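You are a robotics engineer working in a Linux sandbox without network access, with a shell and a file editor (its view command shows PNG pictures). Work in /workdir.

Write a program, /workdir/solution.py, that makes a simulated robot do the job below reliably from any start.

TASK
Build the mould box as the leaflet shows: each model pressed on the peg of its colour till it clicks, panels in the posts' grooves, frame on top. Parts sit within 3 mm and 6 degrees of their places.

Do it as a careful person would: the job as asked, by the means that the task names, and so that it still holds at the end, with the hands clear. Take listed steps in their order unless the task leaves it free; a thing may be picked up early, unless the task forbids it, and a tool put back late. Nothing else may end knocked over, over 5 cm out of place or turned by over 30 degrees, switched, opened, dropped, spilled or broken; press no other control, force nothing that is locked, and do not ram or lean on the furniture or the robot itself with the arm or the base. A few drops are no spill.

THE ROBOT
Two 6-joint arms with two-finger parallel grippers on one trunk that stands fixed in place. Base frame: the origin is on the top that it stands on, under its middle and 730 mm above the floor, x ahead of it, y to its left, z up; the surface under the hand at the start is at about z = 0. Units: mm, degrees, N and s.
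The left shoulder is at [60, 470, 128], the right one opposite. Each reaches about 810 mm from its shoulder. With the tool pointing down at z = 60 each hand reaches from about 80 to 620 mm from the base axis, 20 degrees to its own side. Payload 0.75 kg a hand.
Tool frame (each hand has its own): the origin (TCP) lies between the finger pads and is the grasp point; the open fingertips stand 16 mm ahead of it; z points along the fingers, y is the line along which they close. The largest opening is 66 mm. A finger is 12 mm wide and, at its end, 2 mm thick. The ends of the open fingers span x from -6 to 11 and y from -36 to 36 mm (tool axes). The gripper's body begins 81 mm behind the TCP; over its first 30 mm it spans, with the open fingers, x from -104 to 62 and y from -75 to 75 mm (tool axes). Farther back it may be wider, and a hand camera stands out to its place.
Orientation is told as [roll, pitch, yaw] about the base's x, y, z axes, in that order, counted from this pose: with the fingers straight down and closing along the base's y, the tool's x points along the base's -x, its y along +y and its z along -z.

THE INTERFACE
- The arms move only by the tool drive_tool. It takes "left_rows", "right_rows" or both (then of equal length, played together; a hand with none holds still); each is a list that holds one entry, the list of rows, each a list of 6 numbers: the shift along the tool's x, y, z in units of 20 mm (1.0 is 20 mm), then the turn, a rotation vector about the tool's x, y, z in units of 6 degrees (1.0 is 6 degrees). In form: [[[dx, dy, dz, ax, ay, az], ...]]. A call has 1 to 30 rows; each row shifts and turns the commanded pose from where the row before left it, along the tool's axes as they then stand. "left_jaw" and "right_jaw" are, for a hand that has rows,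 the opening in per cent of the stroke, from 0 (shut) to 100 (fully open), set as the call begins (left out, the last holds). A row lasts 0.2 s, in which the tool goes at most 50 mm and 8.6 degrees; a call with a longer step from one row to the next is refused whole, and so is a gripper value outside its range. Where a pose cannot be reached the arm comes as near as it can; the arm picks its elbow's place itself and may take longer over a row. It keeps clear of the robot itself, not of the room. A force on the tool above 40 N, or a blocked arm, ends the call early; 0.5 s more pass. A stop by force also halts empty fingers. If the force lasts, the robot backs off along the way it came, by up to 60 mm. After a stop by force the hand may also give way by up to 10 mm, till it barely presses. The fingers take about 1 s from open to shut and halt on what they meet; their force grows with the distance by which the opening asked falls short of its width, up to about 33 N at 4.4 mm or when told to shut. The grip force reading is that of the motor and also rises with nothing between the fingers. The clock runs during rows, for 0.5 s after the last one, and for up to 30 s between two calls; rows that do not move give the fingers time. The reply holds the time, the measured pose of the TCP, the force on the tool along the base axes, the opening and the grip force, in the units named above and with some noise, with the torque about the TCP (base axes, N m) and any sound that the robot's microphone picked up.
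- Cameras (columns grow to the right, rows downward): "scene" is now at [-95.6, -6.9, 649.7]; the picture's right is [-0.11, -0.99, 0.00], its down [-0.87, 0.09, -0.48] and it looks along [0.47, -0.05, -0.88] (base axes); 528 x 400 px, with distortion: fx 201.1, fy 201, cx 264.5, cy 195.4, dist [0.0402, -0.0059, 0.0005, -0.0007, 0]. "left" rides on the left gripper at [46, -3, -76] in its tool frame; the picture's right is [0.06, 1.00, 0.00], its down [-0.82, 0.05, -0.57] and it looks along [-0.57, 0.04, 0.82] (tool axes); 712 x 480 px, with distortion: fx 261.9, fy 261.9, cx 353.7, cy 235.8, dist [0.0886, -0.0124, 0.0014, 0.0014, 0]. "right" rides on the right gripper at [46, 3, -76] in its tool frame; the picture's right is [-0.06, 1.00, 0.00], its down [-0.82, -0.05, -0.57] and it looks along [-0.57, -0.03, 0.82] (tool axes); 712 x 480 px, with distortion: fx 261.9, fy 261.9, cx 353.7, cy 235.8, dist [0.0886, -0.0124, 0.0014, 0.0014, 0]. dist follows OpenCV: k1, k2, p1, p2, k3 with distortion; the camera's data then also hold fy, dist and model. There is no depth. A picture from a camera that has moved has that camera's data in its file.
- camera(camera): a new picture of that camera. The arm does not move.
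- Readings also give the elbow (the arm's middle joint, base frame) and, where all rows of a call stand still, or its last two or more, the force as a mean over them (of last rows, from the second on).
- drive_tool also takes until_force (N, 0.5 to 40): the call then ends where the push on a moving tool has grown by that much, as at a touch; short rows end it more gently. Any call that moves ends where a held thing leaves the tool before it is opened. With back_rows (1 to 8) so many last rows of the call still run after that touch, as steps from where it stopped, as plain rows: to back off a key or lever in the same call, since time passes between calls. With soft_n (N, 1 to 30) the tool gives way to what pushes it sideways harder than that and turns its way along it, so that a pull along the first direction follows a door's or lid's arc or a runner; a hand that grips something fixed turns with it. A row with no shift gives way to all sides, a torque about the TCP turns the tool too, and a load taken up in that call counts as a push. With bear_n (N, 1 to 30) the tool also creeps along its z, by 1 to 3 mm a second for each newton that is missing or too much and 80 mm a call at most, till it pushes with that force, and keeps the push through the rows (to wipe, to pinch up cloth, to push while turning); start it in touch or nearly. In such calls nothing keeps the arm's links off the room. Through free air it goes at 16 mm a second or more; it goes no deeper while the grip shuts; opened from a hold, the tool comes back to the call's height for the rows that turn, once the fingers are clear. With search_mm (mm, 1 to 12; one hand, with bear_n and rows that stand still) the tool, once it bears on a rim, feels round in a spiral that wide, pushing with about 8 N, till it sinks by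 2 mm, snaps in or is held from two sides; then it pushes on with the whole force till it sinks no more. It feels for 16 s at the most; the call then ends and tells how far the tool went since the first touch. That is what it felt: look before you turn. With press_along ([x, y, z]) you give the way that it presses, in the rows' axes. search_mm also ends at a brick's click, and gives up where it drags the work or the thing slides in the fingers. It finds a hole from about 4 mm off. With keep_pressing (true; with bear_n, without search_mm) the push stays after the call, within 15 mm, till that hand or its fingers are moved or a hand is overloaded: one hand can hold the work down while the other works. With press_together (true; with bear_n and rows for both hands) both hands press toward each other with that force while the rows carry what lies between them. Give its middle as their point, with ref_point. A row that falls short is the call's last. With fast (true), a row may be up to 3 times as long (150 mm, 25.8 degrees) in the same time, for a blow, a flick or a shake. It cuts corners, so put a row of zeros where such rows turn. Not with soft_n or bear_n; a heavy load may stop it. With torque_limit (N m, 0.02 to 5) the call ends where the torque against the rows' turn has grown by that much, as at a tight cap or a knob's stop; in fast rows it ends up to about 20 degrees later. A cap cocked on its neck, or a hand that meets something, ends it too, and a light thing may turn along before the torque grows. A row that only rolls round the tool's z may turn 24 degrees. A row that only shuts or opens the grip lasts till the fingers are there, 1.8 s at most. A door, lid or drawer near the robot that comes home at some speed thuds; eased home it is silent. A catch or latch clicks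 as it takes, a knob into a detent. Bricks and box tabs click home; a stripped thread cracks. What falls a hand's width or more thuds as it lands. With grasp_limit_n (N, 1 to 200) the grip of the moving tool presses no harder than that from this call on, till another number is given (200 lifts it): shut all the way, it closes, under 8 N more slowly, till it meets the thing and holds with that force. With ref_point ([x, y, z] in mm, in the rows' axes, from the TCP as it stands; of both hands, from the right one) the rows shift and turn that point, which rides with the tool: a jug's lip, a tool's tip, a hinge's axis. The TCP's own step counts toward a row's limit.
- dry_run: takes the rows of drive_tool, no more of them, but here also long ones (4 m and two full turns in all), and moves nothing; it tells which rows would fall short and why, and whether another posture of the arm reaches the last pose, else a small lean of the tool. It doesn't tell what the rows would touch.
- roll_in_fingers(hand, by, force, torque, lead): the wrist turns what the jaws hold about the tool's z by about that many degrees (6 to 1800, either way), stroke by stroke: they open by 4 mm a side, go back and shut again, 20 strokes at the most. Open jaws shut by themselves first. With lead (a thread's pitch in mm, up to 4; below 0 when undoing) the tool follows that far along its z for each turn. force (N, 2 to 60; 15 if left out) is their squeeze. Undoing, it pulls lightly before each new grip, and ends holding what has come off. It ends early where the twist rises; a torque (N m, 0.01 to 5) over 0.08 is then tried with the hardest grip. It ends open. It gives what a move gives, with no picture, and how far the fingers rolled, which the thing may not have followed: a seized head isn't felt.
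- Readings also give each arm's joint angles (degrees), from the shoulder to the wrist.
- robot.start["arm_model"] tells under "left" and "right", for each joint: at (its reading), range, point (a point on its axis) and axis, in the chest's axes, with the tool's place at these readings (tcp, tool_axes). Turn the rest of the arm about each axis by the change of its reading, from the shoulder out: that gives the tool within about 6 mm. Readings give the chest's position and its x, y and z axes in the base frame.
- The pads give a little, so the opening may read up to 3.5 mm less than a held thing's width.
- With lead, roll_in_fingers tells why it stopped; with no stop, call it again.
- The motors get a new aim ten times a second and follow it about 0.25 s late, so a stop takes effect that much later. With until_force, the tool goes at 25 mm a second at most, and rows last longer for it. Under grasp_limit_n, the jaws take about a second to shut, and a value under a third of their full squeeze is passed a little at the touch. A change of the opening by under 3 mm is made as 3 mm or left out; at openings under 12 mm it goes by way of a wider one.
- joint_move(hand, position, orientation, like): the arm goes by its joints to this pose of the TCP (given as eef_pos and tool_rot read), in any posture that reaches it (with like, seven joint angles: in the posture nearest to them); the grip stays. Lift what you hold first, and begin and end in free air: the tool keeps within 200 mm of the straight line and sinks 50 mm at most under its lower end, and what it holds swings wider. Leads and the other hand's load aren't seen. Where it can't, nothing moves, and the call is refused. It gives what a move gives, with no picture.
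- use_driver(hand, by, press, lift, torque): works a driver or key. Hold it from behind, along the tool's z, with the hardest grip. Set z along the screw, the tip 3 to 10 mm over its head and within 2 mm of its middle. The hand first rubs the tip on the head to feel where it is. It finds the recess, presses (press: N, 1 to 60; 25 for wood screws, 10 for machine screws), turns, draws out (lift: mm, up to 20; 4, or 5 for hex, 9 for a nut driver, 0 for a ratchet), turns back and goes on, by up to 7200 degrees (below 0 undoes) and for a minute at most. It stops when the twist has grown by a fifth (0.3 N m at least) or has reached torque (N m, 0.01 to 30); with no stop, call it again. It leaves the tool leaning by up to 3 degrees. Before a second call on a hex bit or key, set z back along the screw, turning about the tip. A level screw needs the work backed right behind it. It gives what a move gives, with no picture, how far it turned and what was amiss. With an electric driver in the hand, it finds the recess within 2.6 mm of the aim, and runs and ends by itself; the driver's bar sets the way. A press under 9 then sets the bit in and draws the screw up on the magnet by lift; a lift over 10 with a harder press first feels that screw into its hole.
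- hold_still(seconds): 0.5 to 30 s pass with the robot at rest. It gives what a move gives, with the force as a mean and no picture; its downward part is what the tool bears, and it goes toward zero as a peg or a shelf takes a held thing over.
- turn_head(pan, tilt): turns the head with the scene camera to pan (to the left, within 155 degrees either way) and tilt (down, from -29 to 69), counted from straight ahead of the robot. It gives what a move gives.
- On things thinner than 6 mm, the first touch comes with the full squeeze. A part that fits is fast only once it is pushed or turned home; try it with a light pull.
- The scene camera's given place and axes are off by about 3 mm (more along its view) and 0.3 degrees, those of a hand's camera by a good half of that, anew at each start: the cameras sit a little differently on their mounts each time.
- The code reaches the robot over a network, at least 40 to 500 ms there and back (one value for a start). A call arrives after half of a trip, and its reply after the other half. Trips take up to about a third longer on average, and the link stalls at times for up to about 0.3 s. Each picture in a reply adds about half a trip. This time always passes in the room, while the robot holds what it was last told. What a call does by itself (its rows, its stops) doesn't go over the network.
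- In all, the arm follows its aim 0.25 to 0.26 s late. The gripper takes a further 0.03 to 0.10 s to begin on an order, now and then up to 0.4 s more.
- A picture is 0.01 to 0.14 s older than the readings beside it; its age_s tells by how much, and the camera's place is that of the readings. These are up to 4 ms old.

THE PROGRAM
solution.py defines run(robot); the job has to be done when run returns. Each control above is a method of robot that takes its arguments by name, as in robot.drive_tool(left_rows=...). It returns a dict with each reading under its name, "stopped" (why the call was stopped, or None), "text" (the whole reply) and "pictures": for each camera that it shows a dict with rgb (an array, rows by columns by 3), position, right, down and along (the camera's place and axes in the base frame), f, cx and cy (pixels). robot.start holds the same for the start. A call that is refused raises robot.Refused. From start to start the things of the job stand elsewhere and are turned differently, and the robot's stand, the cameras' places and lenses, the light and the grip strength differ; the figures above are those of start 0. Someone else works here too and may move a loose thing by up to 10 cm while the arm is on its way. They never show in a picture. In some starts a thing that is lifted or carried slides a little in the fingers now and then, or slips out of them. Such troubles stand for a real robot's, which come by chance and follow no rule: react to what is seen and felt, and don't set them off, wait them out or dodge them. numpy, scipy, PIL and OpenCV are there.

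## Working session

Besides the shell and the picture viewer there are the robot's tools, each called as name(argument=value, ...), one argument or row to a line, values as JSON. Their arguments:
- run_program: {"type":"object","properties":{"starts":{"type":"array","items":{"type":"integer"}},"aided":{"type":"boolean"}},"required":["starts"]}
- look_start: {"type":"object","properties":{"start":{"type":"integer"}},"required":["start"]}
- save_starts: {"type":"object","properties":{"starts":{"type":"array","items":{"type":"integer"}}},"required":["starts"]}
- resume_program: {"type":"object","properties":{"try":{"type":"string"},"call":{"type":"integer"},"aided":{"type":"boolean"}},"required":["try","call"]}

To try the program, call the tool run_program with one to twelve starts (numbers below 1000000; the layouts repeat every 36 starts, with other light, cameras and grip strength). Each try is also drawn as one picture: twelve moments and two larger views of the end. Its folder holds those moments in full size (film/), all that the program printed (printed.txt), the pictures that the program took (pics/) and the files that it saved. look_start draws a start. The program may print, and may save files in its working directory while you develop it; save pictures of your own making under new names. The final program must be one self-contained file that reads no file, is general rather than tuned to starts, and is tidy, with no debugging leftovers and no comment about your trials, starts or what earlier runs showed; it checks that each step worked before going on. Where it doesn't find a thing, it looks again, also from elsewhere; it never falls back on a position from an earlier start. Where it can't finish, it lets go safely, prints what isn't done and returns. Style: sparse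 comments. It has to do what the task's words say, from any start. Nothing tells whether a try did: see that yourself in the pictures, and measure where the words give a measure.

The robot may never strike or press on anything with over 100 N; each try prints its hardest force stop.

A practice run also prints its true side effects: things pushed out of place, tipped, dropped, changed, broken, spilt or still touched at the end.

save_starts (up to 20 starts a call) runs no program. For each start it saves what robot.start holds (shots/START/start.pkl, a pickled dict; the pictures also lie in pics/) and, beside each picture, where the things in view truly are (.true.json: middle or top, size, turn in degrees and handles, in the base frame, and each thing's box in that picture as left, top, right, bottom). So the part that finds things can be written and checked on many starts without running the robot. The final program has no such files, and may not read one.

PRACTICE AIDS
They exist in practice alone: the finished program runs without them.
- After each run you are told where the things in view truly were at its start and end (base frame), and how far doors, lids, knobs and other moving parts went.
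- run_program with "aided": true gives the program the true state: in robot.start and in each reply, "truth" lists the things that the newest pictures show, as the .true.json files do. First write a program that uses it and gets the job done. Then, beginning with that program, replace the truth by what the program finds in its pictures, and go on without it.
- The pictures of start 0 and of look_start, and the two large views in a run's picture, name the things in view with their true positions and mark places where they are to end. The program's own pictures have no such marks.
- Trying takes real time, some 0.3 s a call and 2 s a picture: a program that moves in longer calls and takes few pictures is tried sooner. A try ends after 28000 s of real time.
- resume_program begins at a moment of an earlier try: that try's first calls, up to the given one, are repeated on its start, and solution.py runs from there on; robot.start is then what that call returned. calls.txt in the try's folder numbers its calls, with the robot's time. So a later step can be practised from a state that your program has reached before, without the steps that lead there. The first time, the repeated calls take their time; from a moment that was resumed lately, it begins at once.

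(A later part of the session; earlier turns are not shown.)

View /workdir/runs/019_start0/film.png

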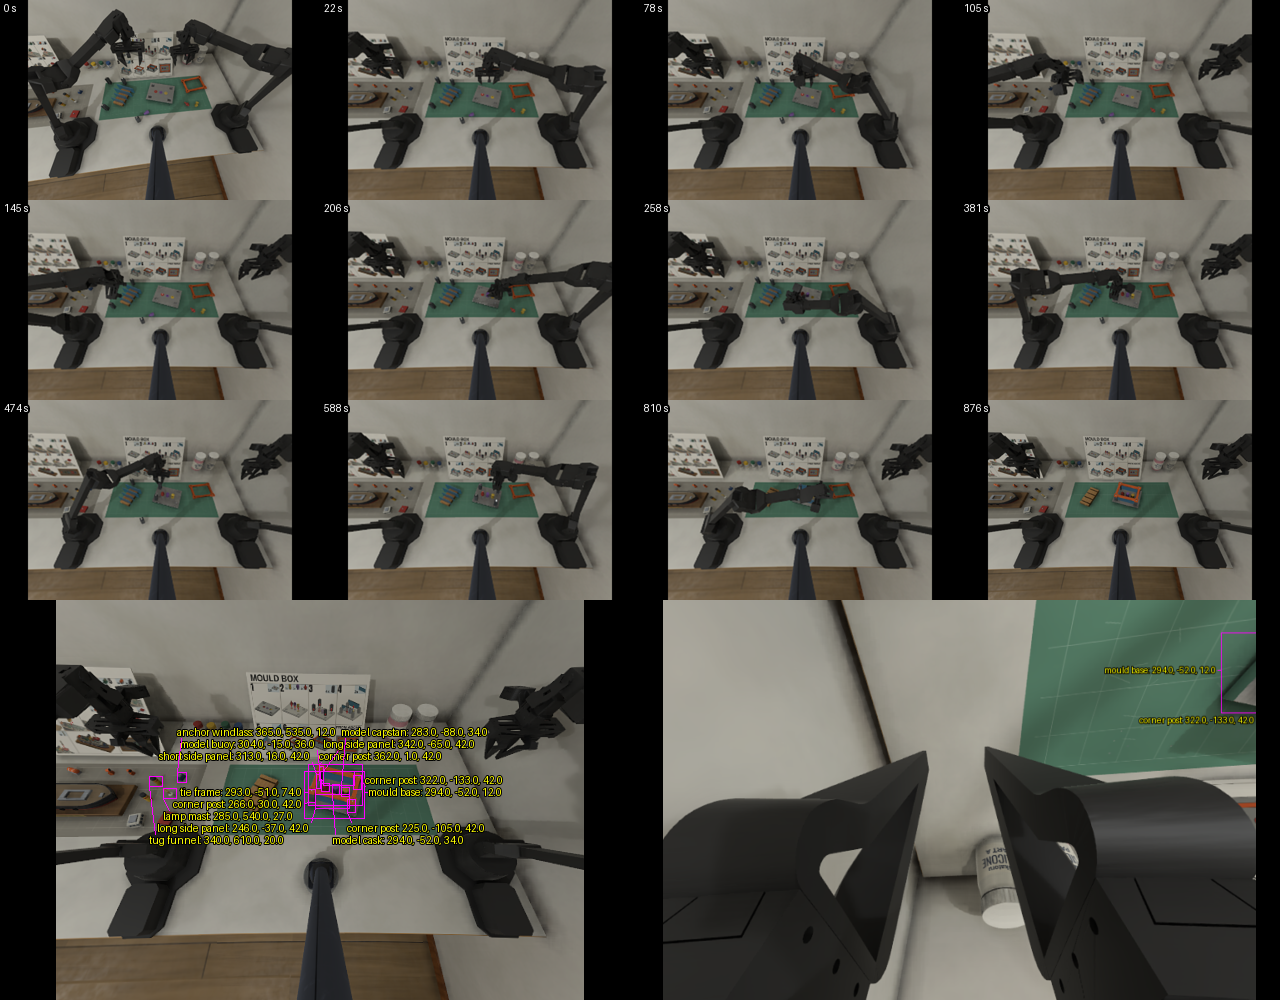

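```bash
cd /workdir && cp -r src src_019; cat dev/lg.sh; for s in 0 1 2 4; do echo "--- $s"; grep -E "entered|TROUBLE|seated" runs/019_start$s/log.txt | cut -c1-150; done
```

```text
#!/bin/bash
# lg.sh RUN [from [to]] : brief log
awk -v a=${2:-42} -v b=${3:-99999} '$1>=a && $1<=b' /workdir/runs/$1/log.txt | grep -v '   \. ' | grep -v 'fit [0-9]* base' | grep -v ' spots ' | sed -e 's/  */ /g' -e 's/\[ /[/g' -e 's/ False//' | cut -c1-${W:-130}
--- 0
  62  199.8 entered 0 [ 1.06  0.85  3.8   0.53 -0.21 -0.17] [-0.2 -3.2  6.9] False
  69  208.8 fit 24 seated cask 0.72 293 [296.86 -48.69  20.77] [ 0.16 -0.89  4.38 -0.6  -0.19 -0.  ]
  87  251.6 entered 0 [ 0.47 -0.15  1.72  0.13 -0.14 -0.19] [ -2.2 -11.    0.4] False
  94  260.6 fit 30 seated buoy 0.64 666 [307.16 -11.57  17.47] [-0.13  0.17  0.28 -0.09 -0.42 -0.  ]
 113  307.8 entered 0 [ 0.65  0.27  1.26  0.14 -0.09  0.12] [-0.5 -2.6  0.6] False
 120  316.8 fit 36 seated capstan 0.68 396 [285.49 -85.05  15.72] [-0.71 -0.91 -1.   -1.78  1.72  0.01]
 138  369.9 entered 0 [ 0.27 -1.76  7.79 -0.77 -0.19  0.15] [-0.1 -2.5  9.5] False
 144  381.3 entered 1 [-0.42 -1.4   7.39 -0.65 -0.23 -0.03] [-2.   3.4  5.7] False
 151  395.2 entered 2 [-0.42 -0.7  -0.44 -0.11  0.09 -0.11] [-0.3  1.4 -3.1] False
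 155  400.2 fit 46 seated post 0.81 489 [264.66  31.19   5.27] [-0.01  0.24 -1.13  0.6  -0.05  0.1 ]
 176  446.8 entered 0 [ 1.92 -2.14  7.87 -0.75 -0.5  -0.11] [ 0.  -0.3  5.1] False
 185  463.6 entered 1 [ 0.88 -0.68  7.35 -0.51 -0.21 -0.24] [-8.9 12.9 -2.9] False
 193  478.0 entered 2 [ 0.91 -0.43 -0.33 -0.05 -0.08 -0.09] [-5.7  9.7 -3.6] False
 197  482.6 fit 56 seated post 0.78 624 [361.24   3.64   5.98] [ 0.38 -0.51 -0.58 -0.38 -0.1  -0.64]
 216  525.7 entered 0 [ 0.07 -0.54 -1.17 -0.25  0.15 -0.07] [-0.7  3.3 -1.5] False
 220  530.3 fit 62 seated post 0.64 821 [ 226.65 -103.27    4.89] [-0.41  0.32 -0.87  0.91  0.27 -0.14]
 242  587.5 entered 0 [ 2.42  2.65  8.14  0.93 -0.6   0.17] [-0.4 -1.   9. ] False
 251  603.5 entered 1 [ 0.14 -0.03 -1.34 -0.09 -0.09  0.19] [1.  0.9 0.3] False
 255  608.1 fit 70 seated post 0.66 732 [ 325.99 -128.53    5.64] [ 0.31 -0.16 -0.68  0.21 -0.44  0.91]
 273  655.9 entered 0 [ 0.6  -0.58  0.33  0.1  -0.07 -0.01] [ 2.4 -6.5  3.4] False
 277  660.5 fit 77 seated long panel 0.96 587 [245.7  -36.35  15.45] [-0.31 -0.11 -1.42 -0.37  0.46  0.01]
 294  704.0 entered 0 [ 0.9  -1.18 -1.17 -0.21  0.04  0.08] [-0.3  1.4  0.1] False
 298  708.5 fit 84 seated long panel 0.96 602 [342.02 -62.68  15.67] [ 0.06  0.21 -0.79 -0.64  0.25 -0.03]
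 315  753.5 entered 0 [-0.79 -0.25  0.46 -0.3  -0.09 -0.11] [ 1.2 -3.6  0.5] False
 319  758.3 fit 91 seated short panel 0.94 570 [313.38  18.    16.79] [-0.07  0.05 -0.35 -0.29 -0.33  0.01]
 341  817.1 entered 0 [-0.08  0.07  0.65  0.32 -0.09  0.09] [-0.6  7.7 -2.7] False
 345  821.7 fit 98 seated short panel 0.97 374 [ 274.79 -117.93   15.01] [-0.   -0.01 -0.37  0.06  0.17 -0.07]
 363  864.6 entered 0 [-0.31  0.99  0.76  0.05  0.    0.14] [-1.6 -3.9 -1.5] False
 367  869.3 fit 103 seated frame 0.92 1735 [296.48 -47.01  69.11] [-0.01  0.46  0.28  0.01  0.39  0.1 ]
--- 1
  60  181.4 entered 0 [ 0.19 -0.4   3.38  0.34 -0.22  0.08] [-1.  -0.5  3.7] False
  67  191.3 fit 24 seated cask 0.70 324 [338.93 -50.71  19.98] [ 0.39 -0.32  3.85  0.23 -0.52  0.  ]
  74  212.9 !! TROUBLE Trouble the buoy has moved
 108  316.6 entered 0 [ 0.3  -0.84  3.11 -0.52  0.36 -0.13] [-8.2  9.8  1.5] False
 114  324.0 fit 34 seated buoy 0.62 451 [369.3  -27.72  18.79] [ 0.26  0.21  2.59 -0.35  0.3   0.  ]
 146  411.0 entered 0 [ 0.57  0.42  0.23  0.26 -0.2  -0.36] [-2.2  0.2  3.3] False
 152  418.5 fit 43 seated capstan 0.63 402 [308.35 -74.46  15.99] [-0.73 -0.34 -0.13 -0.38  1.01 -0.  ]
 172  466.6 entered 0 [ 0.63  0.23  1.87 -0.24 -0.17 -0.21] [-2.7  4.2 -1.2] False
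 177  472.7 fit 49 seated post 0.70 580 [361.22  30.51   4.24] [ 0.1   0.41 -2.37 -0.07  0.53 -0.  ]
 198  519.8 entered 0 [ 0.4  -0.9   7.81 -0.47 -0.19 -0.36] [-1.1  4.9  2.1] False
 207  536.0 entered 1 [-0.54 -2.43  8.23 -0.86 -0.35 -0.25] [ 1.7 -7.2  5. ] False
 215  551.0 entered 2 [ 0.64 -0.13  2.59 -0.2  -0.29 -0.15] [-3.2  9.4 -2.8] False
 220  557.1 fit 59 seated post 0.82 465 [252.86 -58.44   4.68] [ 0.17 -0.23 -1.87 -0.63  0.25  0.12]
 241  606.5 entered 0 [ 1.42 -1.67 -1.07 -0.3  -0.35  0.07] [  5.1 -13.7   4.4] False
 245  611.1 fit 65 seated post 0.73 1036 [ 315.98 -135.23    5.11] [-0.28  0.34 -0.81  0.92  0.82  0.17]
 265  663.9 entered 0 [-0.14  3.11  8.22  0.9  -0.45  0.08] [1.1 1.6 7. ] False
 272  677.5 entered 1 [ 1.66  2.92  7.99  0.7  -0.72  0.2 ] [-2.7 -1.8  0.6] False
 278  689.8 entered 2 [ 0.76  2.3   9.47  0.78 -0.68  0.2 ] [-1.3 -2.1  1. ] False
 287  706.2 entered 3 [ 0.05  0.41  3.64  0.29 -0.37 -0.27] [-1.3 -1.  -0.4] False
 292  712.7 fit 77 seated post 0.71 629 [424.26 -44.49   5.18] [-0.07 -0.58 -1.29 -0.28  0.41  0.29]
 310  759.3 entered 0 [-0.24 -0.97  1.94 -0.42 -0.24  0.02] [-2.7  6.9 -2. ] False
 315  765.3 fit 84 seated long panel 0.93 551 [307.1  -14.25  15.3 ] [-0.04  0.04 -0.95 -0.4   0.41 -0.11]
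 347  841.0 entered 0 [-0.43  0.11 -0.79 -0.05  0.03  0.2 ] [-1.4 -2.1 -0.7] False
 351  846.1 fit 94 seated long panel 0.96 580 [371.17 -87.43  14.37] [ 0.14  0.17 -1.5   0.46 -0.54  0.13]
 371  896.4 entered 0 [ 0.89 -0.6   2.73 -0.21 -0.19  0.16] [-3.3  5.4  1.1] False
 376  902.4 fit 101 seated short panel 0.93 391 [393.58  -8.07  15.02] [ 0.39 -0.41 -1.75 -0.38 -0.46 -0.01]
 391  939.2 entered 0 [ 0.96 -0.34 33.71 -3.53 -2.03  0.34] [-4.   9.5 -4.4] False
 399  960.1 entered 1 [ 0.19 -1.04  3.22 -0.46 -0.25  0.16] [ 1.1 -3.6  0.7] False
 404  966.2 fit 111 seated short panel 0.92 408 [283.68 -96.14  15.12] [ 0.05  0.58 -1.76 -0.03 -0.19 -0.04]
 418 1002.4 !! TROUBLE Dropped the frame slipped out of the fingers
 441 1062.3 entered 0 [ 0.96  0.38  2.22  0.04 -0.24  0.05] [3.  3.3 3.8] False
 446 1068.3 fit 121 seated frame 0.87 1339 [338.55 -49.83  68.86] [ 0.29  0.07  0.43 -0.6  -0.32 -0.03]
--- 2
  61  199.3 entered 0 [ 0.71  1.08  6.24  0.44 -0.49  0.21] [-2.9 -4.6  5.6] False
  68  210.7 entered 1 [ 1.32  3.54  6.68  0.63 -0.63  0.26] [-1.5  2.9  5.1] False
  72  217.8 entered 2 [ 1.3   0.17  1.59  0.47 -0.19  0.11] [ 0.9  1.1 -0.3] False
  79  227.4 fit 28 seated cask 0.48 345 [314.92 -39.62  16.09] [-0.65 -0.19  0.61  0.04 -0.18  0.  ]
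  94  271.9 entered 0 [ 1.68  0.51  7.24  0.83 -0.62 -0.21] [-3.9 -3.7  7.3] False
 101  283.6 entered 1 [ 1.18  1.34  7.64  0.66 -0.37 -0.06] [ 0.3 -6.5  5.2] False
 108  295.9 entered 2 [-0.03 -0.1   2.55  0.4  -0.27  0.15] [-0.6 -1.5  2.6] False
 115  305.3 fit 38 seated buoy 0.45 435 [278.67 -53.93  17.83] [-1.   -0.36  2.49  0.52  0.09  0.  ]
 120  325.4 !! TROUBLE Unreachable the right arm can't get there
 157  413.1 entered 0 [ 0.37  0.81  5.06  0.49 -0.25  0.12] [-2.1 -1.9  2.6] False
 163  423.4 entered 1 [-0.36  0.65  0.92  0.22  0.06  0.25] [-6.5 -4.7  0. ] False
 170  432.9 fit 49 seated capstan 0.61 408 [350.72 -26.5   13.6 ] [ 0.54 -0.44 -2.05 -1.5  -1.88  0.01]
 187  479.2 entered 0 [-0.09 -0.31 -1.23  0.04 -0.15  0.12] [-4.1  5.9 -1.3] False
 191  484.0 fit 55 seated post 0.85 516 [363.41  33.97   4.88] [-0.04  0.03 -1.49  0.32 -0.47 -0.03]
 211  540.6 entered 0 [-0.97 -0.68  7.04 -0.56 -0.2  -0.09] [-3.5  9.7  2.4] False
 217  552.8 entered 1 [ 2.21 -1.95  8.45 -0.98 -0.3  -0.02] [-0.3  2.8  3.7] False
 223  564.8 entered 2 [-0.08 -0.56  7.65 -0.49  0.11  0.16] [-1.   2.4  6.8] False
 230  578.6 entered 3 [-0.37 -2.54  8.04 -0.97 -0.35 -0.12] [-5.  11.3 -1.1] False
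 234  586.0 entered 4 [-0.85 -0.42 -0.03 -0.05 -0.    0.01] [ 0.2 -1.4  0.2] False
 238  590.8 fit 69 seated post 0.72 632 [232.78 -16.73   4.65] [-0.45  0.03 -1.69  0.38 -0.23 -0.08]
 255  636.0 entered 0 [-1.1  -3.5   9.05 -0.86 -0.29 -0.16] [-1.8  1.7  2.5] False
 261  648.6 entered 1 [-1.06 -3.6   8.9  -1.03 -0.21 -0.19] [-1.8  3.1  1.2] False
 267  660.8 entered 2 [-0.75 -1.51  8.7  -0.79 -0.15 -0.12] [-6.2 17.5 -2.4] False
 274  674.5 entered 3 [-0.41 -1.33  2.54 -0.41 -0.09 -0.11] [ 1.6 -6.9  1.4] False
 279  680.9 fit 81 seated post 0.75 791 [ 267.72 -108.72    4.63] [-0.44 -0.27 -0.78  0.07  0.67 -0.16]
 297  745.6 entered 0 [ 0.66 -0.66 -0.91 -0.04 -0.01 -0.11] [6.6 8.1 6.1] False
 301  750.4 fit 87 seated post 0.60 646 [397.15 -60.77   4.72] [-0.5   0.31 -0.71  0.57  0.74 -0.25]
 317  796.2 entered 0 [-0.06 -1.15 -1.24 -0.29  0.03 -0.16] [-0.1  0.6 -0.5] False
 321  801.0 fit 94 seated long panel 0.96 556 [298.     9.54  15.83] [ 0.01 -0.04 -0.54  0.04  0.1  -0.09]
 353  880.3 entered 0 [-2.51 -0.56  1.16  0.06 -0.03 -0.06] [-5.7 -6.7  0.5] False
 357  885.1 fit 104 seated long panel 0.94 494 [332.31 -85.28  14.79] [ 0.12  0.08 -1.2   0.21 -0.7   0.14]
 376  933.8 entered 0 [ 0.22 -1.23 -1.5  -0.17 -0.01 -0.05] [ 1.1 -6.4  2.1] False
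 380  938.6 fit 111 seated short panel 0.95 389 [250.39 -61.28  15.06] [-0.03 -0.01 -0.99  0.13 -0.01  0.02]
 398  981.3 entered 0 [ 0.82 -0.61 -0.04 -0.07 -0.18  0.01] [-0.8  1.5  0.9] False
 402  986.1 fit 118 seated short panel 0.96 403 [381.41 -11.99  15.71] [ 0.02  0.   -0.63 -0.13 -0.    0.1 ]
 419 1027.6 entered 0 [ 0.3   0.27  1.95  0.3  -0.19  0.05] [1.9 5.  1.2] False
 424 1034.0 fit 123 seated frame 0.91 1414 [313.25 -38.89  67.55] [-0.48 -0.25 -0.15 -0.1  -0.16  0.04]
--- 4
  59  180.3 entered 0 [ 0.09  0.36  3.27 -0.17 -0.48  0.51] [-1.1 -1.1  4.7] False
  66  189.1 fit 24 seated cask 0.59 307 [205.74 -86.27  20.57] [-1.04  0.18  3.88  0.56  0.98 -0.01]
  84  237.1 entered 0 [ 0.02  0.2   2.12  0.45  0.14 -0.18] [5.7 2.2 5.6] False
  90  244.4 fit 30 seated buoy 0.58 448 [246.75 -83.26  18.98] [ 0.9  -0.5   2.89 -0.02  0.03  0.  ]
 127  341.8 entered 0 [ 0.18  0.1  -0.04  0.13 -0.14  0.36] [-1.  -1.1  0.8] False
 133  349.3 fit 39 seated capstan 0.62 408 [167.47 -90.84  16.76] [-1.14 -0.26 -0.12 -0.4   1.8  -0.  ]
 156  406.3 entered 0 [ 0.44 -1.28  8.54 -0.81 -0.18  0.11] [-6.1 11.5 -2.1] False
 163  419.4 entered 1 [ 2.9  -1.47  9.79 -0.9  -0.53  0.38] [-3.4  8.  -0.4] False
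 170  432.3 entered 2 [ 0.36 -3.5   9.36 -1.13 -0.56  0.3 ] [-6.2 12.  -2.5] False
 177  446.3 entered 3 [ 3.75 -3.25  9.76 -1.09 -0.49  0.33] [ 2.5 -3.9  2.5] False
 184  458.0 entered 4 [-0.23 -2.73  9.11 -0.77 -0.22  0.19] [-2.9  5.6  1.1] False
 191  469.5 entered 5 [ 0.51 -0.49 -0.37  0.08  0.12  0.04] [ 1.7 -5.9  1.5] False
 195  473.9 fit 55 seated post 0.77 499 [272.33 -28.36   5.58] [ 0.3   0.16 -0.79  0.62 -0.12 -0.37]
 216  520.6 entered 0 [ 2.3  -2.76  8.69 -1.05 -0.29  0.14] [-0.5 -2.5  5.9] False
 224  535.3 entered 1 [ 0.6  -1.78  8.19 -0.86 -0.06  0.17] [-2.  10.2 -2.4] False
 230  546.9 entered 2 [ 0.07 -1.87  7.47 -0.94 -0.09  0.01] [-0.9 12.2 -2. ] False
 239  563.2 entered 3 [ 3.57 -2.04  8.64 -1.04 -0.37  0.23] [0.3 5.8 2.9] False
 244  571.5 entered 4 [-0.33 -0.13  0.42 -0.09 -0.07 -0.1 ] [ 1.8 -8.4  0.6] False
 248  575.9 fit 69 seated post 0.79 474 [132.66 -42.25   5.27] [-0.29  0.36 -0.99  0.79  0.27 -0.46]
 266  617.0 entered 0 [ 4.56 -2.63  9.53 -1.07 -0.18  0.26] [ 0.5 -1.7  4.1] False
 273  630.1 entered 1 [ 0.86 -0.82  3.3  -0.4   0.13  0.12] [-1.4 -1.3  2.3] False
 278  636.1 fit 77 seated post 0.69 789 [ 142.48 -141.65    5.4 ] [-0.66 -0.26 -0.81  0.31  0.61  0.02]
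 297  686.5 entered 0 [ 1.16  0.84 -0.64  0.26 -0.11  0.16] [ 1.9  2.1 -1.4] False
 301  691.0 fit 83 seated post 0.70 634 [ 283.03 -127.43    5.07] [ 0.42  0.68 -1.33  0.46  0.13  0.17]
 318  735.0 entered 0 [-0.05 -1.11  2.04 -0.51 -0.01 -0.14] [-0.4  0.3  0.7] False
 323  740.9 fit 90 seated long panel 0.96 831 [203.55 -35.84  16.97] [ 0.7  -0.15  0.2  -0.31 -0.03 -0.07]
 360  826.6 entered 0 [ 0.44  1.64 -0.54  0.04  0.15 -0.11] [2.4 4.5 6.3] False
 364  831.8 fit 100 seated long panel 0.95 610 [ 212.65 -135.66   14.14] [-0.25 -0.22 -1.59 -0.39  1.09  0.02]
 384  886.4 entered 0 [ 0.48 -0.94 -0.32 -0.4  -0.12 -0.07] [  4.2 -10.4   2.4] False
 388  890.8 fit 107 seated short panel 0.90 482 [277.42 -77.8   16.55] [ 0.05  0.01 -0.1   0.43 -0.   -0.05]
 407  934.1 entered 0 [ 0.08 -0.01 -0.88 -0.12  0.03 -0.06] [ 0.9 -3.9  1.5] False
 411  938.6 fit 114 seated short panel 0.93 352 [138.4  -92.19  16.28] [0.1  0.01 0.04 0.17 0.1  0.22]
 428  979.6 entered 0 [-0.51  0.19  4.27  0.76 -0.23  0.16] [1.2 1.8 4.2] False
 436  992.8 entered 1 [-0.09  0.57  4.25  0.66 -0.21  0.15] [1.5 0.9 4.7] False
 443 1004.7 entered 2 [ 0.49 -0.81  1.09 -0.01  0.01  0.17] [ 0.8  1.6 -0.5] False
 447 1009.2 fit 123 seated frame 0.89 1375 [208.14 -86.01  68.62] [ 0.11 -0.08 -0.28 -0.38 -0.05 -0.06]
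```

```bash
cd /workdir && for s in 0 2 4; do echo "--- $s"; grep -E "hover \[ ?-?1\. |dipped|cornered|entered|handiest|held post" runs/019_start$s/log.txt | awk '$2>350 && $2<700' | sed -e 's/  */ /g' -e 's/\[ /[/g' | grep -v handiest | cut -c1-120 | head -48; done
```

```text
--- 0
 134 359.9 fit 39 held post 0.75 679 [2.12 0.46 57.23] [-0.39 0.07 -0.5 ] [-0.63 0.21 0.17] 
 135 363.2 hover [-1. -1.] [0.13 0.4 -0.9 0.08 -0.06 0.1 ]
 136 365.3 dipped [8.76 9.06 5.63] [0.3 -1. 3.5]
 137 367.4 cornered [10.64 11.24 5.18] [2.5 -5.3 -0.7]
 138 369.9 entered 0 [0.27 -1.76 7.79 -0.77 -0.19 0.15] [-0.1 -2.5 9.5] False
 140 371.7 fit 41 held post 0.72 679 [2.2 0.43 57.3 ] [0. 0.03 0.07] [0.08 0.13 -0.24] 
 141 374.9 hover [-1. -1.] [0.6 0.25 -2.3 0.09 -0.11 0.02]
 142 376.8 dipped [9.66 10.15 5.59] [-1.6 4.9 -2.7]
 143 378.6 cornered [10.65 11.3 6.8 ] [2. -4.1 -2.8]
 144 381.3 entered 1 [-0.42 -1.4 7.39 -0.65 -0.23 -0.03] [-2. 3.4 5.7] False
 146 383.2 fit 43 held post 0.73 680 [2.22 0.37 57.27] [0. -0.03 -0.03] [0.06 0.02 0.02] 
 148 388.1 hover [1. -1.] [-0.14 -0.57 0.87 -0.14 0.22 -0.18]
 149 390.2 dipped [9.89 8.09 8.45] [-2.8 8. -2.2]
 150 392.5 cornered [12.26 11.3 7.51] [0.1 6.1 0.6]
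 151 395.2 entered 2 [-0.42 -0.7 -0.44 -0.11 0.09 -0.11] [-0.3 1.4 -3.1] False
 169 431.7 fit 49 held post 0.65 859 [4.48 -0.68 59.4 ] [-0.17 -0.05 0.07] [1.01 0.53 0.39] 
 173 439.1 hover [-1. -1.] [-0.11 0.05 0.37 -0.14 0.06 -0.3 ]
 174 441.2 dipped [7.73 8.56 7.31] [-7.6 10.4 -3.6]
 175 443.7 cornered [17.08 15.19 7.93] [1.1 -2.9 3.1]
 176 446.8 entered 0 [1.92 -2.14 7.87 -0.75 -0.5 -0.11] [0. -0.3 5.1] False
 178 448.6 fit 51 held post 0.69 864 [4.55 -0.65 59.11] [0.19 -0.05 -0.3 ] [-0.12 -0.18 0.17] 
 182 456.6 hover [1. -1.] [0.2 1.18 -0.82 0. 0.45 -0.11]
 183 458.5 dipped [9.17 8.8 8.37] [-2.1 2.2 -1.2]
 184 460.8 cornered [12.19 13.42 8.12] [2.5 -3.1 2.7]
 185 463.6 entered 1 [0.88 -0.68 7.35 -0.51 -0.21 -0.24] [-8.9 12.9 -2.9] False
 187 465.4 fit 53 held post 0.70 859 [4.52 -0.6 59.31] [-0.08 0.01 0.21] [-0.06 0.09 -0.25] 
 190 471.5 hover [-1. -1.] [0.02 0.11 1.82 -0.12 -0.4 -0.05]
 191 473.6 dipped [10.29 10.25 5.35] [5. -5.7 0.6]
 192 475.5 cornered [11.48 10.9 6.3 ] [-0.4 -4.5 0.8]
 193 478.0 entered 2 [0.91 -0.43 -0.33 -0.05 -0.08 -0.09] [-5.7 9.7 -3.6] False
 211 513.6 fit 59 held post 0.68 1128 [14.9 -0.02 54.55] [-0.11 0. -0.35] [0. 0. -0.11] 
 213 518.3 hover [-1. -1.] [0.12 0.19 1.97 -0.16 0.3 -0.21]
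 214 520.4 dipped [10.01 8.47 6.12] [-2.3 7.2 -2.7]
 215 522.4 cornered [17.68 16.7 10.24] [-2.2 13.3 -2.9]
 216 525.7 entered 0 [0.07 -0.54 -1.17 -0.25 0.15 -0.07] [-0.7 3.3 -1.5] False
 238 577.6 fit 65 held post 0.65 1024 [15.74 -0.29 57.4 ] [-0.51 -0.19 -0. ] [0.03 0.2 -0.48] 
 239 580.9 hover [-1. -1.] [-0.06 -0.24 -2.49 -0.15 0.17 0.14]
 240 582.8 dipped [7.85 8.31 5.38] [-1.4 -1. 3.4]
 241 585.0 cornered [12.06 10.92 4.66] [0.1 3.8 1. ]
 242 587.5 entered 0 [2.42 2.65 8.14 0.93 -0.6 0.17] [-0.4 -1. 9. ] False
 244 589.4 fit 67 held post 0.63 1030 [15.74 -0.37 57.3 ] [0.02 -0.02 -0.1 ] [0.12 -0.03 -0.01] 
 248 596.9 hover [1. -1.] [-0.18 0.37 0.08 -0.13 0.08 0.11]
 249 598.9 dipped [9.31 8.87 5.78] [-3. -4. -0.6]
 250 601.0 cornered [11.17 11.05 5.27] [-8. -7.4 -2.8]
 251 603.5 entered 1 [0.14 -0.03 -1.34 -0.09 -0.09 0.19] [1. 0.9 0.3] False
 273 655.9 entered 0 [0.6 -0.58 0.33 0.1 -0.07 -0.01] [2.4 -6.5 3.4] False
--- 2
 157 413.1 entered 0 [0.37 0.81 5.06 0.49 -0.25 0.12] [-2.1 -1.9 2.6] False
 163 423.4 entered 1 [-0.36 0.65 0.92 0.22 0.06 0.25] [-6.5 -4.7 0. ] False
 182 466.9 fit 52 held post 0.77 661 [1.97 -0.15 58.38] [-0.7 -0.03 0.02] [0.19 0.12 0.05] 
 184 472.0 hover [1. 1.] [0.5 0.37 2.49 -0.23 -0.02 0.17]
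 185 474.1 dipped [8.47 8.67 6.31] [-3.3 6.3 0.7]
 186 476.4 cornered [11.69 11.31 7.12] [-9.2 19.1 -2.9]
 187 479.2 entered 0 [-0.09 -0.31 -1.23 0.04 -0.15 0.12] [-4.1 5.9 -1.3] False
 206 528.9 fit 58 held post 0.66 949 [1.81 0.35 58.36] [-0.28 0.12 0.21] [-0.37 0.3 -0.17] 
 208 533.8 hover [-1. -1.] [-0.39 0.52 -1.78 0.06 0.1 0.12]
 209 535.7 dipped [8.2 9.31 5.54] [1.2 -5.7 3.4]
 210 537.9 cornered [11.28 11.66 4.6 ] [2.9 -1.3 -3.2]
 211 540.6 entered 0 [-0.97 -0.68 7.04 -0.56 -0.2 -0.09] [-3.5 9.7 2.4] False
 213 542.6 fit 60 held post 0.67 949 [1.84 0.26 58.35] [0.02 -0.04 -0.01] [0.08 0.02 0.03] 
 214 546.0 hover [-1. 1.] [-0.39 -0.46 -0.37 -0.07 -0.12 -0.09]
 215 548.1 dipped [10.23 8.96 5.64] [-2.1 7.7 -3. ]
 216 550.2 cornered [11. 10.12 5.66] [1. -6.1 -1.5]
 217 552.8 entered 1 [2.21 -1.95 8.45 -0.98 -0.3 -0.02] [-0.3 2.8 3.7] False
 219 554.8 fit 62 held post 0.67 948 [1.81 0.25 58.36] [-0.01 0.01 0.01] [0.04 -0.04 0.27] 
 220 558.1 hover [-1. 1.] [0.44 0.12 -1.37 0.02 -0.01 0.06]
 221 560.1 dipped [8.45 9.2 6.16] [0.7 -2.5 1. ]
 222 562.2 cornered [11.3 10.31 5.18] [-1.5 -2.3 -1.2]
 223 564.8 entered 2 [-0.08 -0.56 7.65 -0.49 0.11 0.16] [-1. 2.4 6.8] False
 225 566.7 fit 64 held post 0.66 946 [1.74 0.25 58.55] [-0.08 0.03 0.19] [0.04 0.02 0.05] 
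 227 571.5 hover [-1. -1.] [1.12 0.16 0.12 0.02 -0.05 0.14]
 228 573.7 dipped [10.05 8.45 5.74] [-1. 3.5 -2.8]
 229 576.1 cornered [11.19 11.54 5.13] [2.4 -3.2 -1.1]
 230 578.6 entered 3 [-0.37 -2.54 8.04 -0.97 -0.35 -0.12] [-5. 11.3 -1.1] False
 232 580.5 fit 66 held post 0.67 948 [1.8 0.21 58.48] [0.05 -0.01 -0.07] [0.04 0.01 0.07] 
 234 586.0 entered 4 [-0.85 -0.42 -0.03 -0.05 -0. 0.01] [0.2 -1.4 0.2] False
 251 625.0 fit 72 held post 0.65 1106 [16.08 0.15 55.7 ] [-0.09 0.09 0.07] [-0.13 0.32 -0.06] 
 252 628.7 hover [-1. 1.] [-0.06 0.37 -2.31 0.02 0.14 -0.15]
 253 630.7 dipped [8.91 9.17 9.22] [-1.5 5.9 -1.4]
 254 633.1 cornered [16.19 11.93 8.78] [0.6 0.7 1.1]
 255 636.0 entered 0 [-1.1 -3.5 9.05 -0.86 -0.29 -0.16] [-1.8 1.7 2.5] False
 257 638.2 fit 74 held post 0.62 1105 [16.1 0.01 55.72] [0.09 -0.06 -0. ] [0.21 -0.11 0.25] 
 258 641.4 hover [-1. 1.] [0.51 0.6 -2.05 0.18 0. -0.04]
 259 643.3 dipped [9.43 8.76 7.9 ] [-0.9 3. -1.4]
 260 645.7 cornered [14.32 11.17 8.54] [2.8 -4.9 3. ]
 261 648.6 entered 1 [-1.06 -3.6 8.9 -1.03 -0.21 -0.19] [-1.8 3.1 1.2] False
 263 650.6 fit 76 held post 0.66 1113 [16.13 0.08 55.62] [-0. 0.01 -0.09] [-0.16 0.04 -0.26] 
 264 653.9 hover [-1. 1.] [-0.33 -0.36 -1.21 0.07 -0.06 -0.04]
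 265 655.8 dipped [9.1 9.71 6.22] [-1.8 9. -2.8]
 266 658.0 cornered [11.18 10.33 6.52] [5.5 -8.3 0.5]
 267 660.8 entered 2 [-0.75 -1.51 8.7 -0.79 -0.15 -0.12] [-6.2 17.5 -2.4] False
 269 662.8 fit 78 held post 0.64 1112 [16.1 0.03 55.71] [-0.01 -0.01 0.09] [0.12 -0.04 0.17] 
 271 667.7 hover [-1. 1.] [-0.85 -0.03 -1.48 0.07 0.14 0.02]
 272 669.6 dipped [9.57 9.19 7.28] [-2.5 9.3 -3. ]
 273 671.8 cornered [11.57 10.08 6.99] [5.2 -12.4 1. ]
--- 4
 149 391.4 fit 42 held post 0.75 685 [2.93 -0.01 57.84] [-0.03 0.02 0.13] [0.05 0.31 0.29] 
 153 399.0 hover [1. -1.] [1.25 -0.87 0.29 -0.09 -0.06 0.03]
 154 401.2 dipped [7.61 8.46 8.76] [-0.6 0.3 -0.5]
 155 403.6 cornered [10.67 10.51 6.8 ] [1.8 -3.2 -3. ]
 156 406.3 entered 0 [0.44 -1.28 8.54 -0.81 -0.18 0.11] [-6.1 11.5 -2.1] False
 158 408.1 fit 44 held post 0.74 689 [2.89 0.05 57.77] [0.01 0.04 -0.07] [-0.03 -0.08 0.05] 
 160 412.5 hover [-1. -1.] [0.93 -0.08 0.41 0.32 -0.34 -0.08]
 161 414.5 dipped [9.79 6.88 7.84] [3.7 -8.6 2.2]
 162 416.9 cornered [10.94 10.52 6.06] [0.9 -7.4 0.3]
 163 419.4 entered 1 [2.9 -1.47 9.79 -0.9 -0.53 0.38] [-3.4 8. -0.4] False
 165 421.2 fit 46 held post 0.73 690 [2.89 0.04 57.7 ] [0.02 -0.01 -0.07] [0. -0.03 0.1 ] 
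 167 425.4 hover [1. -1.] [0.58 0.25 0.71 -0.06 -0.17 0.11]
 168 427.4 dipped [9.16 7.39 7.5 ] [0.6 -4.1 0.9]
 169 429.6 cornered [11.04 10.77 6.6 ] [4.6 -6.3 -1. ]
 170 432.3 entered 2 [0.36 -3.5 9.36 -1.13 -0.56 0.3 ] [-6.2 12. -2.5] False
 172 434.1 fit 48 held post 0.76 688 [2.53 0.19 57.76] [-0.12 0.06 0.06] [-0.15 -0.38 0.09] 
 174 438.8 hover [-1. -1.] [0.01 -0.53 -0.16 0.25 -0.21 0.1 ]
 175 440.8 dipped [9.91 7.21 10.17] [-0.5 1.9 -1. ]
 176 443.2 cornered [16.96 12.37 9.39] [-0.8 -0.5 0.2]
 177 446.3 entered 3 [3.75 -3.25 9.76 -1.09 -0.49 0.33] [2.5 -3.9 2.5] False
 179 448.1 fit 50 held post 0.75 683 [2.57 0.12 57.9 ] [-0.03 -0.03 0.14] [0.06 0.12 0.07] 
 184 458.0 entered 4 [-0.23 -2.73 9.11 -0.77 -0.22 0.19] [-2.9 5.6 1.1] False
 186 459.9 fit 52 held post 0.74 688 [2.53 0.19 57.83] [-0.01 0.02 -0.07] [-0.08 -0.05 -0.07] 
 191 469.5 entered 5 [0.51 -0.49 -0.37 0.08 0.12 0.04] [1.7 -5.9 1.5] False
 209 506.8 fit 58 held post 0.75 658 [3.81 -0.31 58.83] [-0.16 -0.01 -0.1 ] [0.48 0.24 -0.39] 
 213 514.4 hover [-1. 1.] [1.09 -0.59 -1.32 0.31 0.17 0.08]
 214 516.2 dipped [8.32 9.74 6.05] [0.1 0.7 -0.7]
 215 518.2 cornered [10.87 11.39 5.94] [-1.1 -1.5 -2. ]
 216 520.6 entered 0 [2.3 -2.76 8.69 -1.05 -0.29 0.14] [-0.5 -2.5 5.9] False
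 218 522.5 fit 60 held post 0.76 673 [4.22 -0.36 58.65] [0.17 -0.06 -0.18] [-0.02 0.38 0.06] 
 221 528.6 hover [-1. 1.] [0.17 -0.27 -0.59 0.04 0.27 0.22]
 222 530.5 dipped [8.29 9.89 8.13] [0.4 -2.8 0.4]
 223 532.7 cornered [12.31 11.96 8.19] [-2.9 2.3 -1. ]
 224 535.3 entered 1 [0.6 -1.78 8.19 -0.86 -0.06 0.17] [-2. 10.2 -2.4] False
 226 537.1 fit 62 held post 0.76 666 [2.78 -0.37 58.92] [-0.43 0.01 0.28] [0.05 -1.63 0.18] 
 227 540.0 hover [-1. 1.] [0.45 -0.34 -0.53 -0.05 -0. 0.27]
 228 541.8 dipped [8.35 9.62 7.87] [2.6 -5.7 0. ]
 229 544.1 cornered [13.39 16.11 8.13] [-0.2 -2. -1. ]
 230 546.9 entered 2 [0.07 -1.87 7.47 -0.94 -0.09 0.01] [-0.9 12.2 -2. ] False
 232 548.7 fit 64 held post 0.75 666 [2.95 -0.24 59.06] [0.06 0.06 0.13] [-0.12 0.18 -0.35] 
 236 556.0 hover [1. 1.] [0.89 -0.35 1.88 -0.4 0.01 -0.02]
 237 558.0 dipped [9.11 9.96 7.09] [-2. 6.8 -3.2]
 238 560.1 cornered [14.99 17.74 8.35] [-0.3 -0.5 0.6]
 239 563.2 entered 3 [3.57 -2.04 8.64 -1.04 -0.37 0.23] [0.3 5.8 2.9] False
 241 565.1 fit 66 held post 0.75 666 [2.94 -0.31 58.99] [0.01 -0.06 -0.07] [0.03 -0.04 0.03] 
 244 571.5 entered 4 [-0.33 -0.13 0.42 -0.09 -0.07 -0.1 ] [1.8 -8.4 0.6] False
 259 602.7 fit 72 held post 0.77 1107 [15.21 -0.25 56.33] [-0.31 -0.07 -0.45] [0.28 0.06 -0.06] 
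 263 609.9 hover [1. 1.] [1.95 0.17 -0.86 -0.43 1.01 -0.28]
```

```bash
cd /workdir && W=150 dev/lg.sh 019_start5 44 200
```

```text
 44 153.0 fit 19 cask 0.93 244 [153.81 -258.72 8.26]
 44 153.0 plan cask 5.62 1 None [152.82 -240. 8.53] lean 10.91 11.00
 46 161.9 fit 20 cask 0.78 311 [153.59 -258.7 7.92]
 49 166.9 gripped 22.40 24.20 [-0.78 0.55 -0.28 -0.13 0.02 0.13]
 53 176.6 fit 21 held cask 0.75 330 [-18.86 -0.16 9.61] [-0.14 -0.13 0.18] [0. 0.51 0.1 ] 
 56 182.5 set down [0.01 0.4 -0.98 0.09 -0.19 0.06] [-2. -0.6 6.2]
 60 186.9 fit 22 cask 0.75 306 [152.86 -237.27 7.87]
 60 186.9 == cask
 60 186.9 plan cask 1.27 1 0 [209.49 -77.9 15.18] lean 33.75 45.00
 63 194.4 fit 23 cask 0.72 358 [154.56 -237.06 8.99]
 66 199.3 gripped 22.00 24.20 [0.23 0.19 -0.15 0.03 -0.21 0.32]
 68 208.0 == cask
 69 208.0 fit 24 held cask 0.81 365 [-12.18 -0.14 23.89] [0.79 -0.15 -1.08] [-0.01 1.01 -0.01] 
 70 210.9 hover [0.11 0.37 11.74 -0.23 -0.14 -0.03]
 71 213.1 entered 0 [1.14 0.35 3.73 -0.19 -0.47 -0.1 ] [-2.5 -1.3 7.9]
 72 214.5 bear 5 [1.09 0.38 3.54 -0.33 -0.5 0.16] [0.1 -2.9 5.3]
 73 215.9 bear 10 [1.17 0.12 2.6 -0.37 -0.42 0.31] [-0.2 -1. 9.7] True
 77 220.3 fit 27 seated cask 0.67 300 [209.15 -79.53 19.49] [-0.62 0.07 4.05 0.34 -0.31 0. ]
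 77 220.3 == buoy
 81 231.2 fit 28 buoy 0.76 377 [349.87 -280.63 13.3 ]
 81 231.2 plan buoy 6.33 1 None [316.21 -146.21 12.8 ] lean 0.10 0.00
 83 241.0 fit 29 buoy 0.74 501 [349.68 -280.8 14.12]
 89 250.4 gripped 23.60 25.60 [-0.46 -0.85 1.3 0.23 -0.36 0.09]
 92 259.3 fit 30 held buoy 0.87 527 [18.46 -0.19 7.74] [-0.05 -0.17 0.28] [-0. 0.37 -0.04] 
 94 264.1 set down [0.74 0.13 0.46 0.06 -0.08 0.1 ] [0.2 0.9 6.6]
 98 268.8 fit 31 buoy 0.73 506 [317.39 -146.15 13.48]
 98 268.8 == buoy
 98 268.8 plan buoy 2.12 1 0 [198.24 -115.8 16. ] lean 45.09 45.00
 102 281.9 fit 32 buoy 0.74 460 [319.24 -147.41 14.1 ]
 108 291.0 gripped 23.60 25.60 [0.58 -0.17 -0.27 0.22 -0.12 0.09]
 111 301.7 == buoy
 112 301.7 fit 33 held buoy 0.69 506 [-8.6 -0.11 19.63] [0.3 -0.18 -0.71] [-0.15 0.42 -0.14] 
 114 305.7 hover [0.09 -0.35 9.89 -0.24 -0.06 -0.02]
 115 307.8 entered 0 [3.48 1.99 6.78 0.66 -0.84 -0.26] [0.7 -1.4 7.4]
 116 309.6 == buoy
 117 309.6 fit 35 held buoy 0.72 517 [-11.48 -0.01 16.89] [0.14 -0.13 1.09] [-0.43 -14.37 -0.53] SLID
 118 312.6 hover [-0.96 0.52 10.64 -0.29 -0.08 -0.06]
 119 314.6 entered 1 [0.22 1.07 6.68 0.16 -0.74 -0.18] [-1.4 -6.1 9.1]
 120 316.4 == buoy
 121 316.4 fit 37 held buoy 0.74 534 [-11.6 0.14 15.96] [0.43 0.01 0.05] [-0.22 -3.32 -0.37] 
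 125 323.2 hover [-0.66 -0.22 13.9 -0.13 -0.22 -0.05]
 126 324.8 !! TROUBLE Trouble the right arm was stopped: stopped in row 5 (right hand): the force on the tool passed its limit at 45 N (the readings a
 126 324.8 == buoy
 126 324.8 plan buoy 6.94 1 None [156.21 -226.21 12.8 ] lean 63.00 27.85
 129 337.6 fit 39 held buoy 0.75 533 [-11.6 0.2 16.14] [0.01 0.05 0.19] [-0.01 -0.05 -0.02] 
 132 343.8 set down [-0.04 1.45 0.05 0.82 0.21 -0.32] [-0.7 -0.1 2.7]
 136 348.2 fit 40 buoy 0.76 560 [151.87 -226.34 12.89]
 136 348.2 == buoy
 136 348.2 plan buoy 2.10 1 0 [198.02 -115.95 16. ] lean 44.53 45.00
 139 355.0 fit 41 buoy 0.76 451 [152.68 -226.96 12.62]
 145 364.1 gripped 23.60 25.60 [-0.96 -0. -0.18 0.1 -0.25 -0.14]
 148 376.8 == buoy
 149 376.8 fit 42 held buoy 0.77 497 [-7.28 -0.1 19.86] [0.11 -0.16 -0.33] [-0.14 0.09 -0.14] 
 153 383.9 hover [0.33 1.65 12.54 0.46 0.1 -0.15]
 154 386.1 entered 0 [1.51 5.72 9. 1.59 -0.58 0.36] [-4.3 -0.1 9.7]
 155 387.9 == buoy
 156 387.9 fit 44 held buoy 0.72 497 [-7.42 -0.17 19.76] [0.04 -0.05 0.08] [0.04 -0.76 0.04] 
 160 395.1 hover [0.07 0.75 11.39 0.31 0.18 -0.2 ]
 161 397.3 entered 1 [1.2 5.51 8.77 1.31 -0.54 0.49] [0.7 -0.3 7.9]
 162 399.1 == buoy
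 163 399.1 fit 46 held buoy 0.72 493 [-7.53 -0.17 19.74] [0.03 -0.01 0.12] [-0.02 -0.58 -0.02] 
 167 405.9 hover [0.78 -0.61 11.36 0.07 0.54 -0.2 ]
 168 408.1 entered 2 [2.81 2.36 7.42 1.11 -0.38 0.11] [-1.7 -4.7 11.2]
 169 409.9 == buoy
 170 409.9 fit 48 held buoy 0.68 520 [-9.24 -0.06 17.39] [0.4 -0.09 0.25] [-0.37 -9.85 -0.45] SLID
 171 412.6 hover [0.73 1.59 11.43 0.25 0.17 -0.18]
 172 414.8 entered 3 [1.94 4.88 8.68 1.07 -0.98 0.44] [-1.9 -3.9 9.2]
 173 416.6 == buoy
 174 416.6 fit 50 held buoy 0.72 516 [-9.25 0.08 17.29] [0.12 0.05 0.1 ] [-0.16 -0.69 -0.23] 
 176 420.6 hover [-1.09 -0.05 10.36 -0.04 0.59 -0.27]
 177 422.6 entered 4 [0.76 4.13 8.36 1.22 -0.81 0.34] [-0.8 -2.3 9.3]
 178 424.4 == buoy
 179 424.4 fit 52 held buoy 0.68 525 [-9.34 0.12 17.13] [0.04 0.01 0.03] [-0.04 -0.68 -0.06] 
 181 428.9 hover [1.04 -0.74 10.75 0.09 0.38 -0.15]
 182 430.9 entered 5 [2.89 1.74 7.13 0.95 -0.77 0.23] [-0.3 -4.1 8. ]
 183 432.8 == buoy
 184 432.8 fit 54 held buoy 0.76 539 [-10.43 0.13 15.01] [0.32 -0.01 0.5 ] [-0.03 -8.75 -0.05] SLID
 185 435.4 !! TROUBLE Trouble the right arm was stopped: stopped in row 4 (right hand): the force on the tool passed its limit at 40 N (the readings a
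 185 435.4 == buoy
 185 435.4 plan buoy 6.86 1 None [156.21 -226.21 12.8 ] lean 63.58 24.04
 188 446.7 fit 56 held buoy 0.77 538 [-10.4 0.16 15.22] [0.02 0.03 0.19] [-0. 0.05 -0. ] 
 193 455.5 set down [-1.2 0.97 -0.15 0.68 0.54 -0.17] [-2. -5.5 9.6]
 197 459.9 fit 57 buoy 0.73 550 [154.44 -223.22 13.01]
 197 459.9 == buoy
 197 459.9 plan buoy 2.11 1 0 [197.95 -115.95 16. ] lean 44.64 45.00
 200 466.7 fit 58 buoy 0.76 464 [155.22 -223.92 12.85]
```

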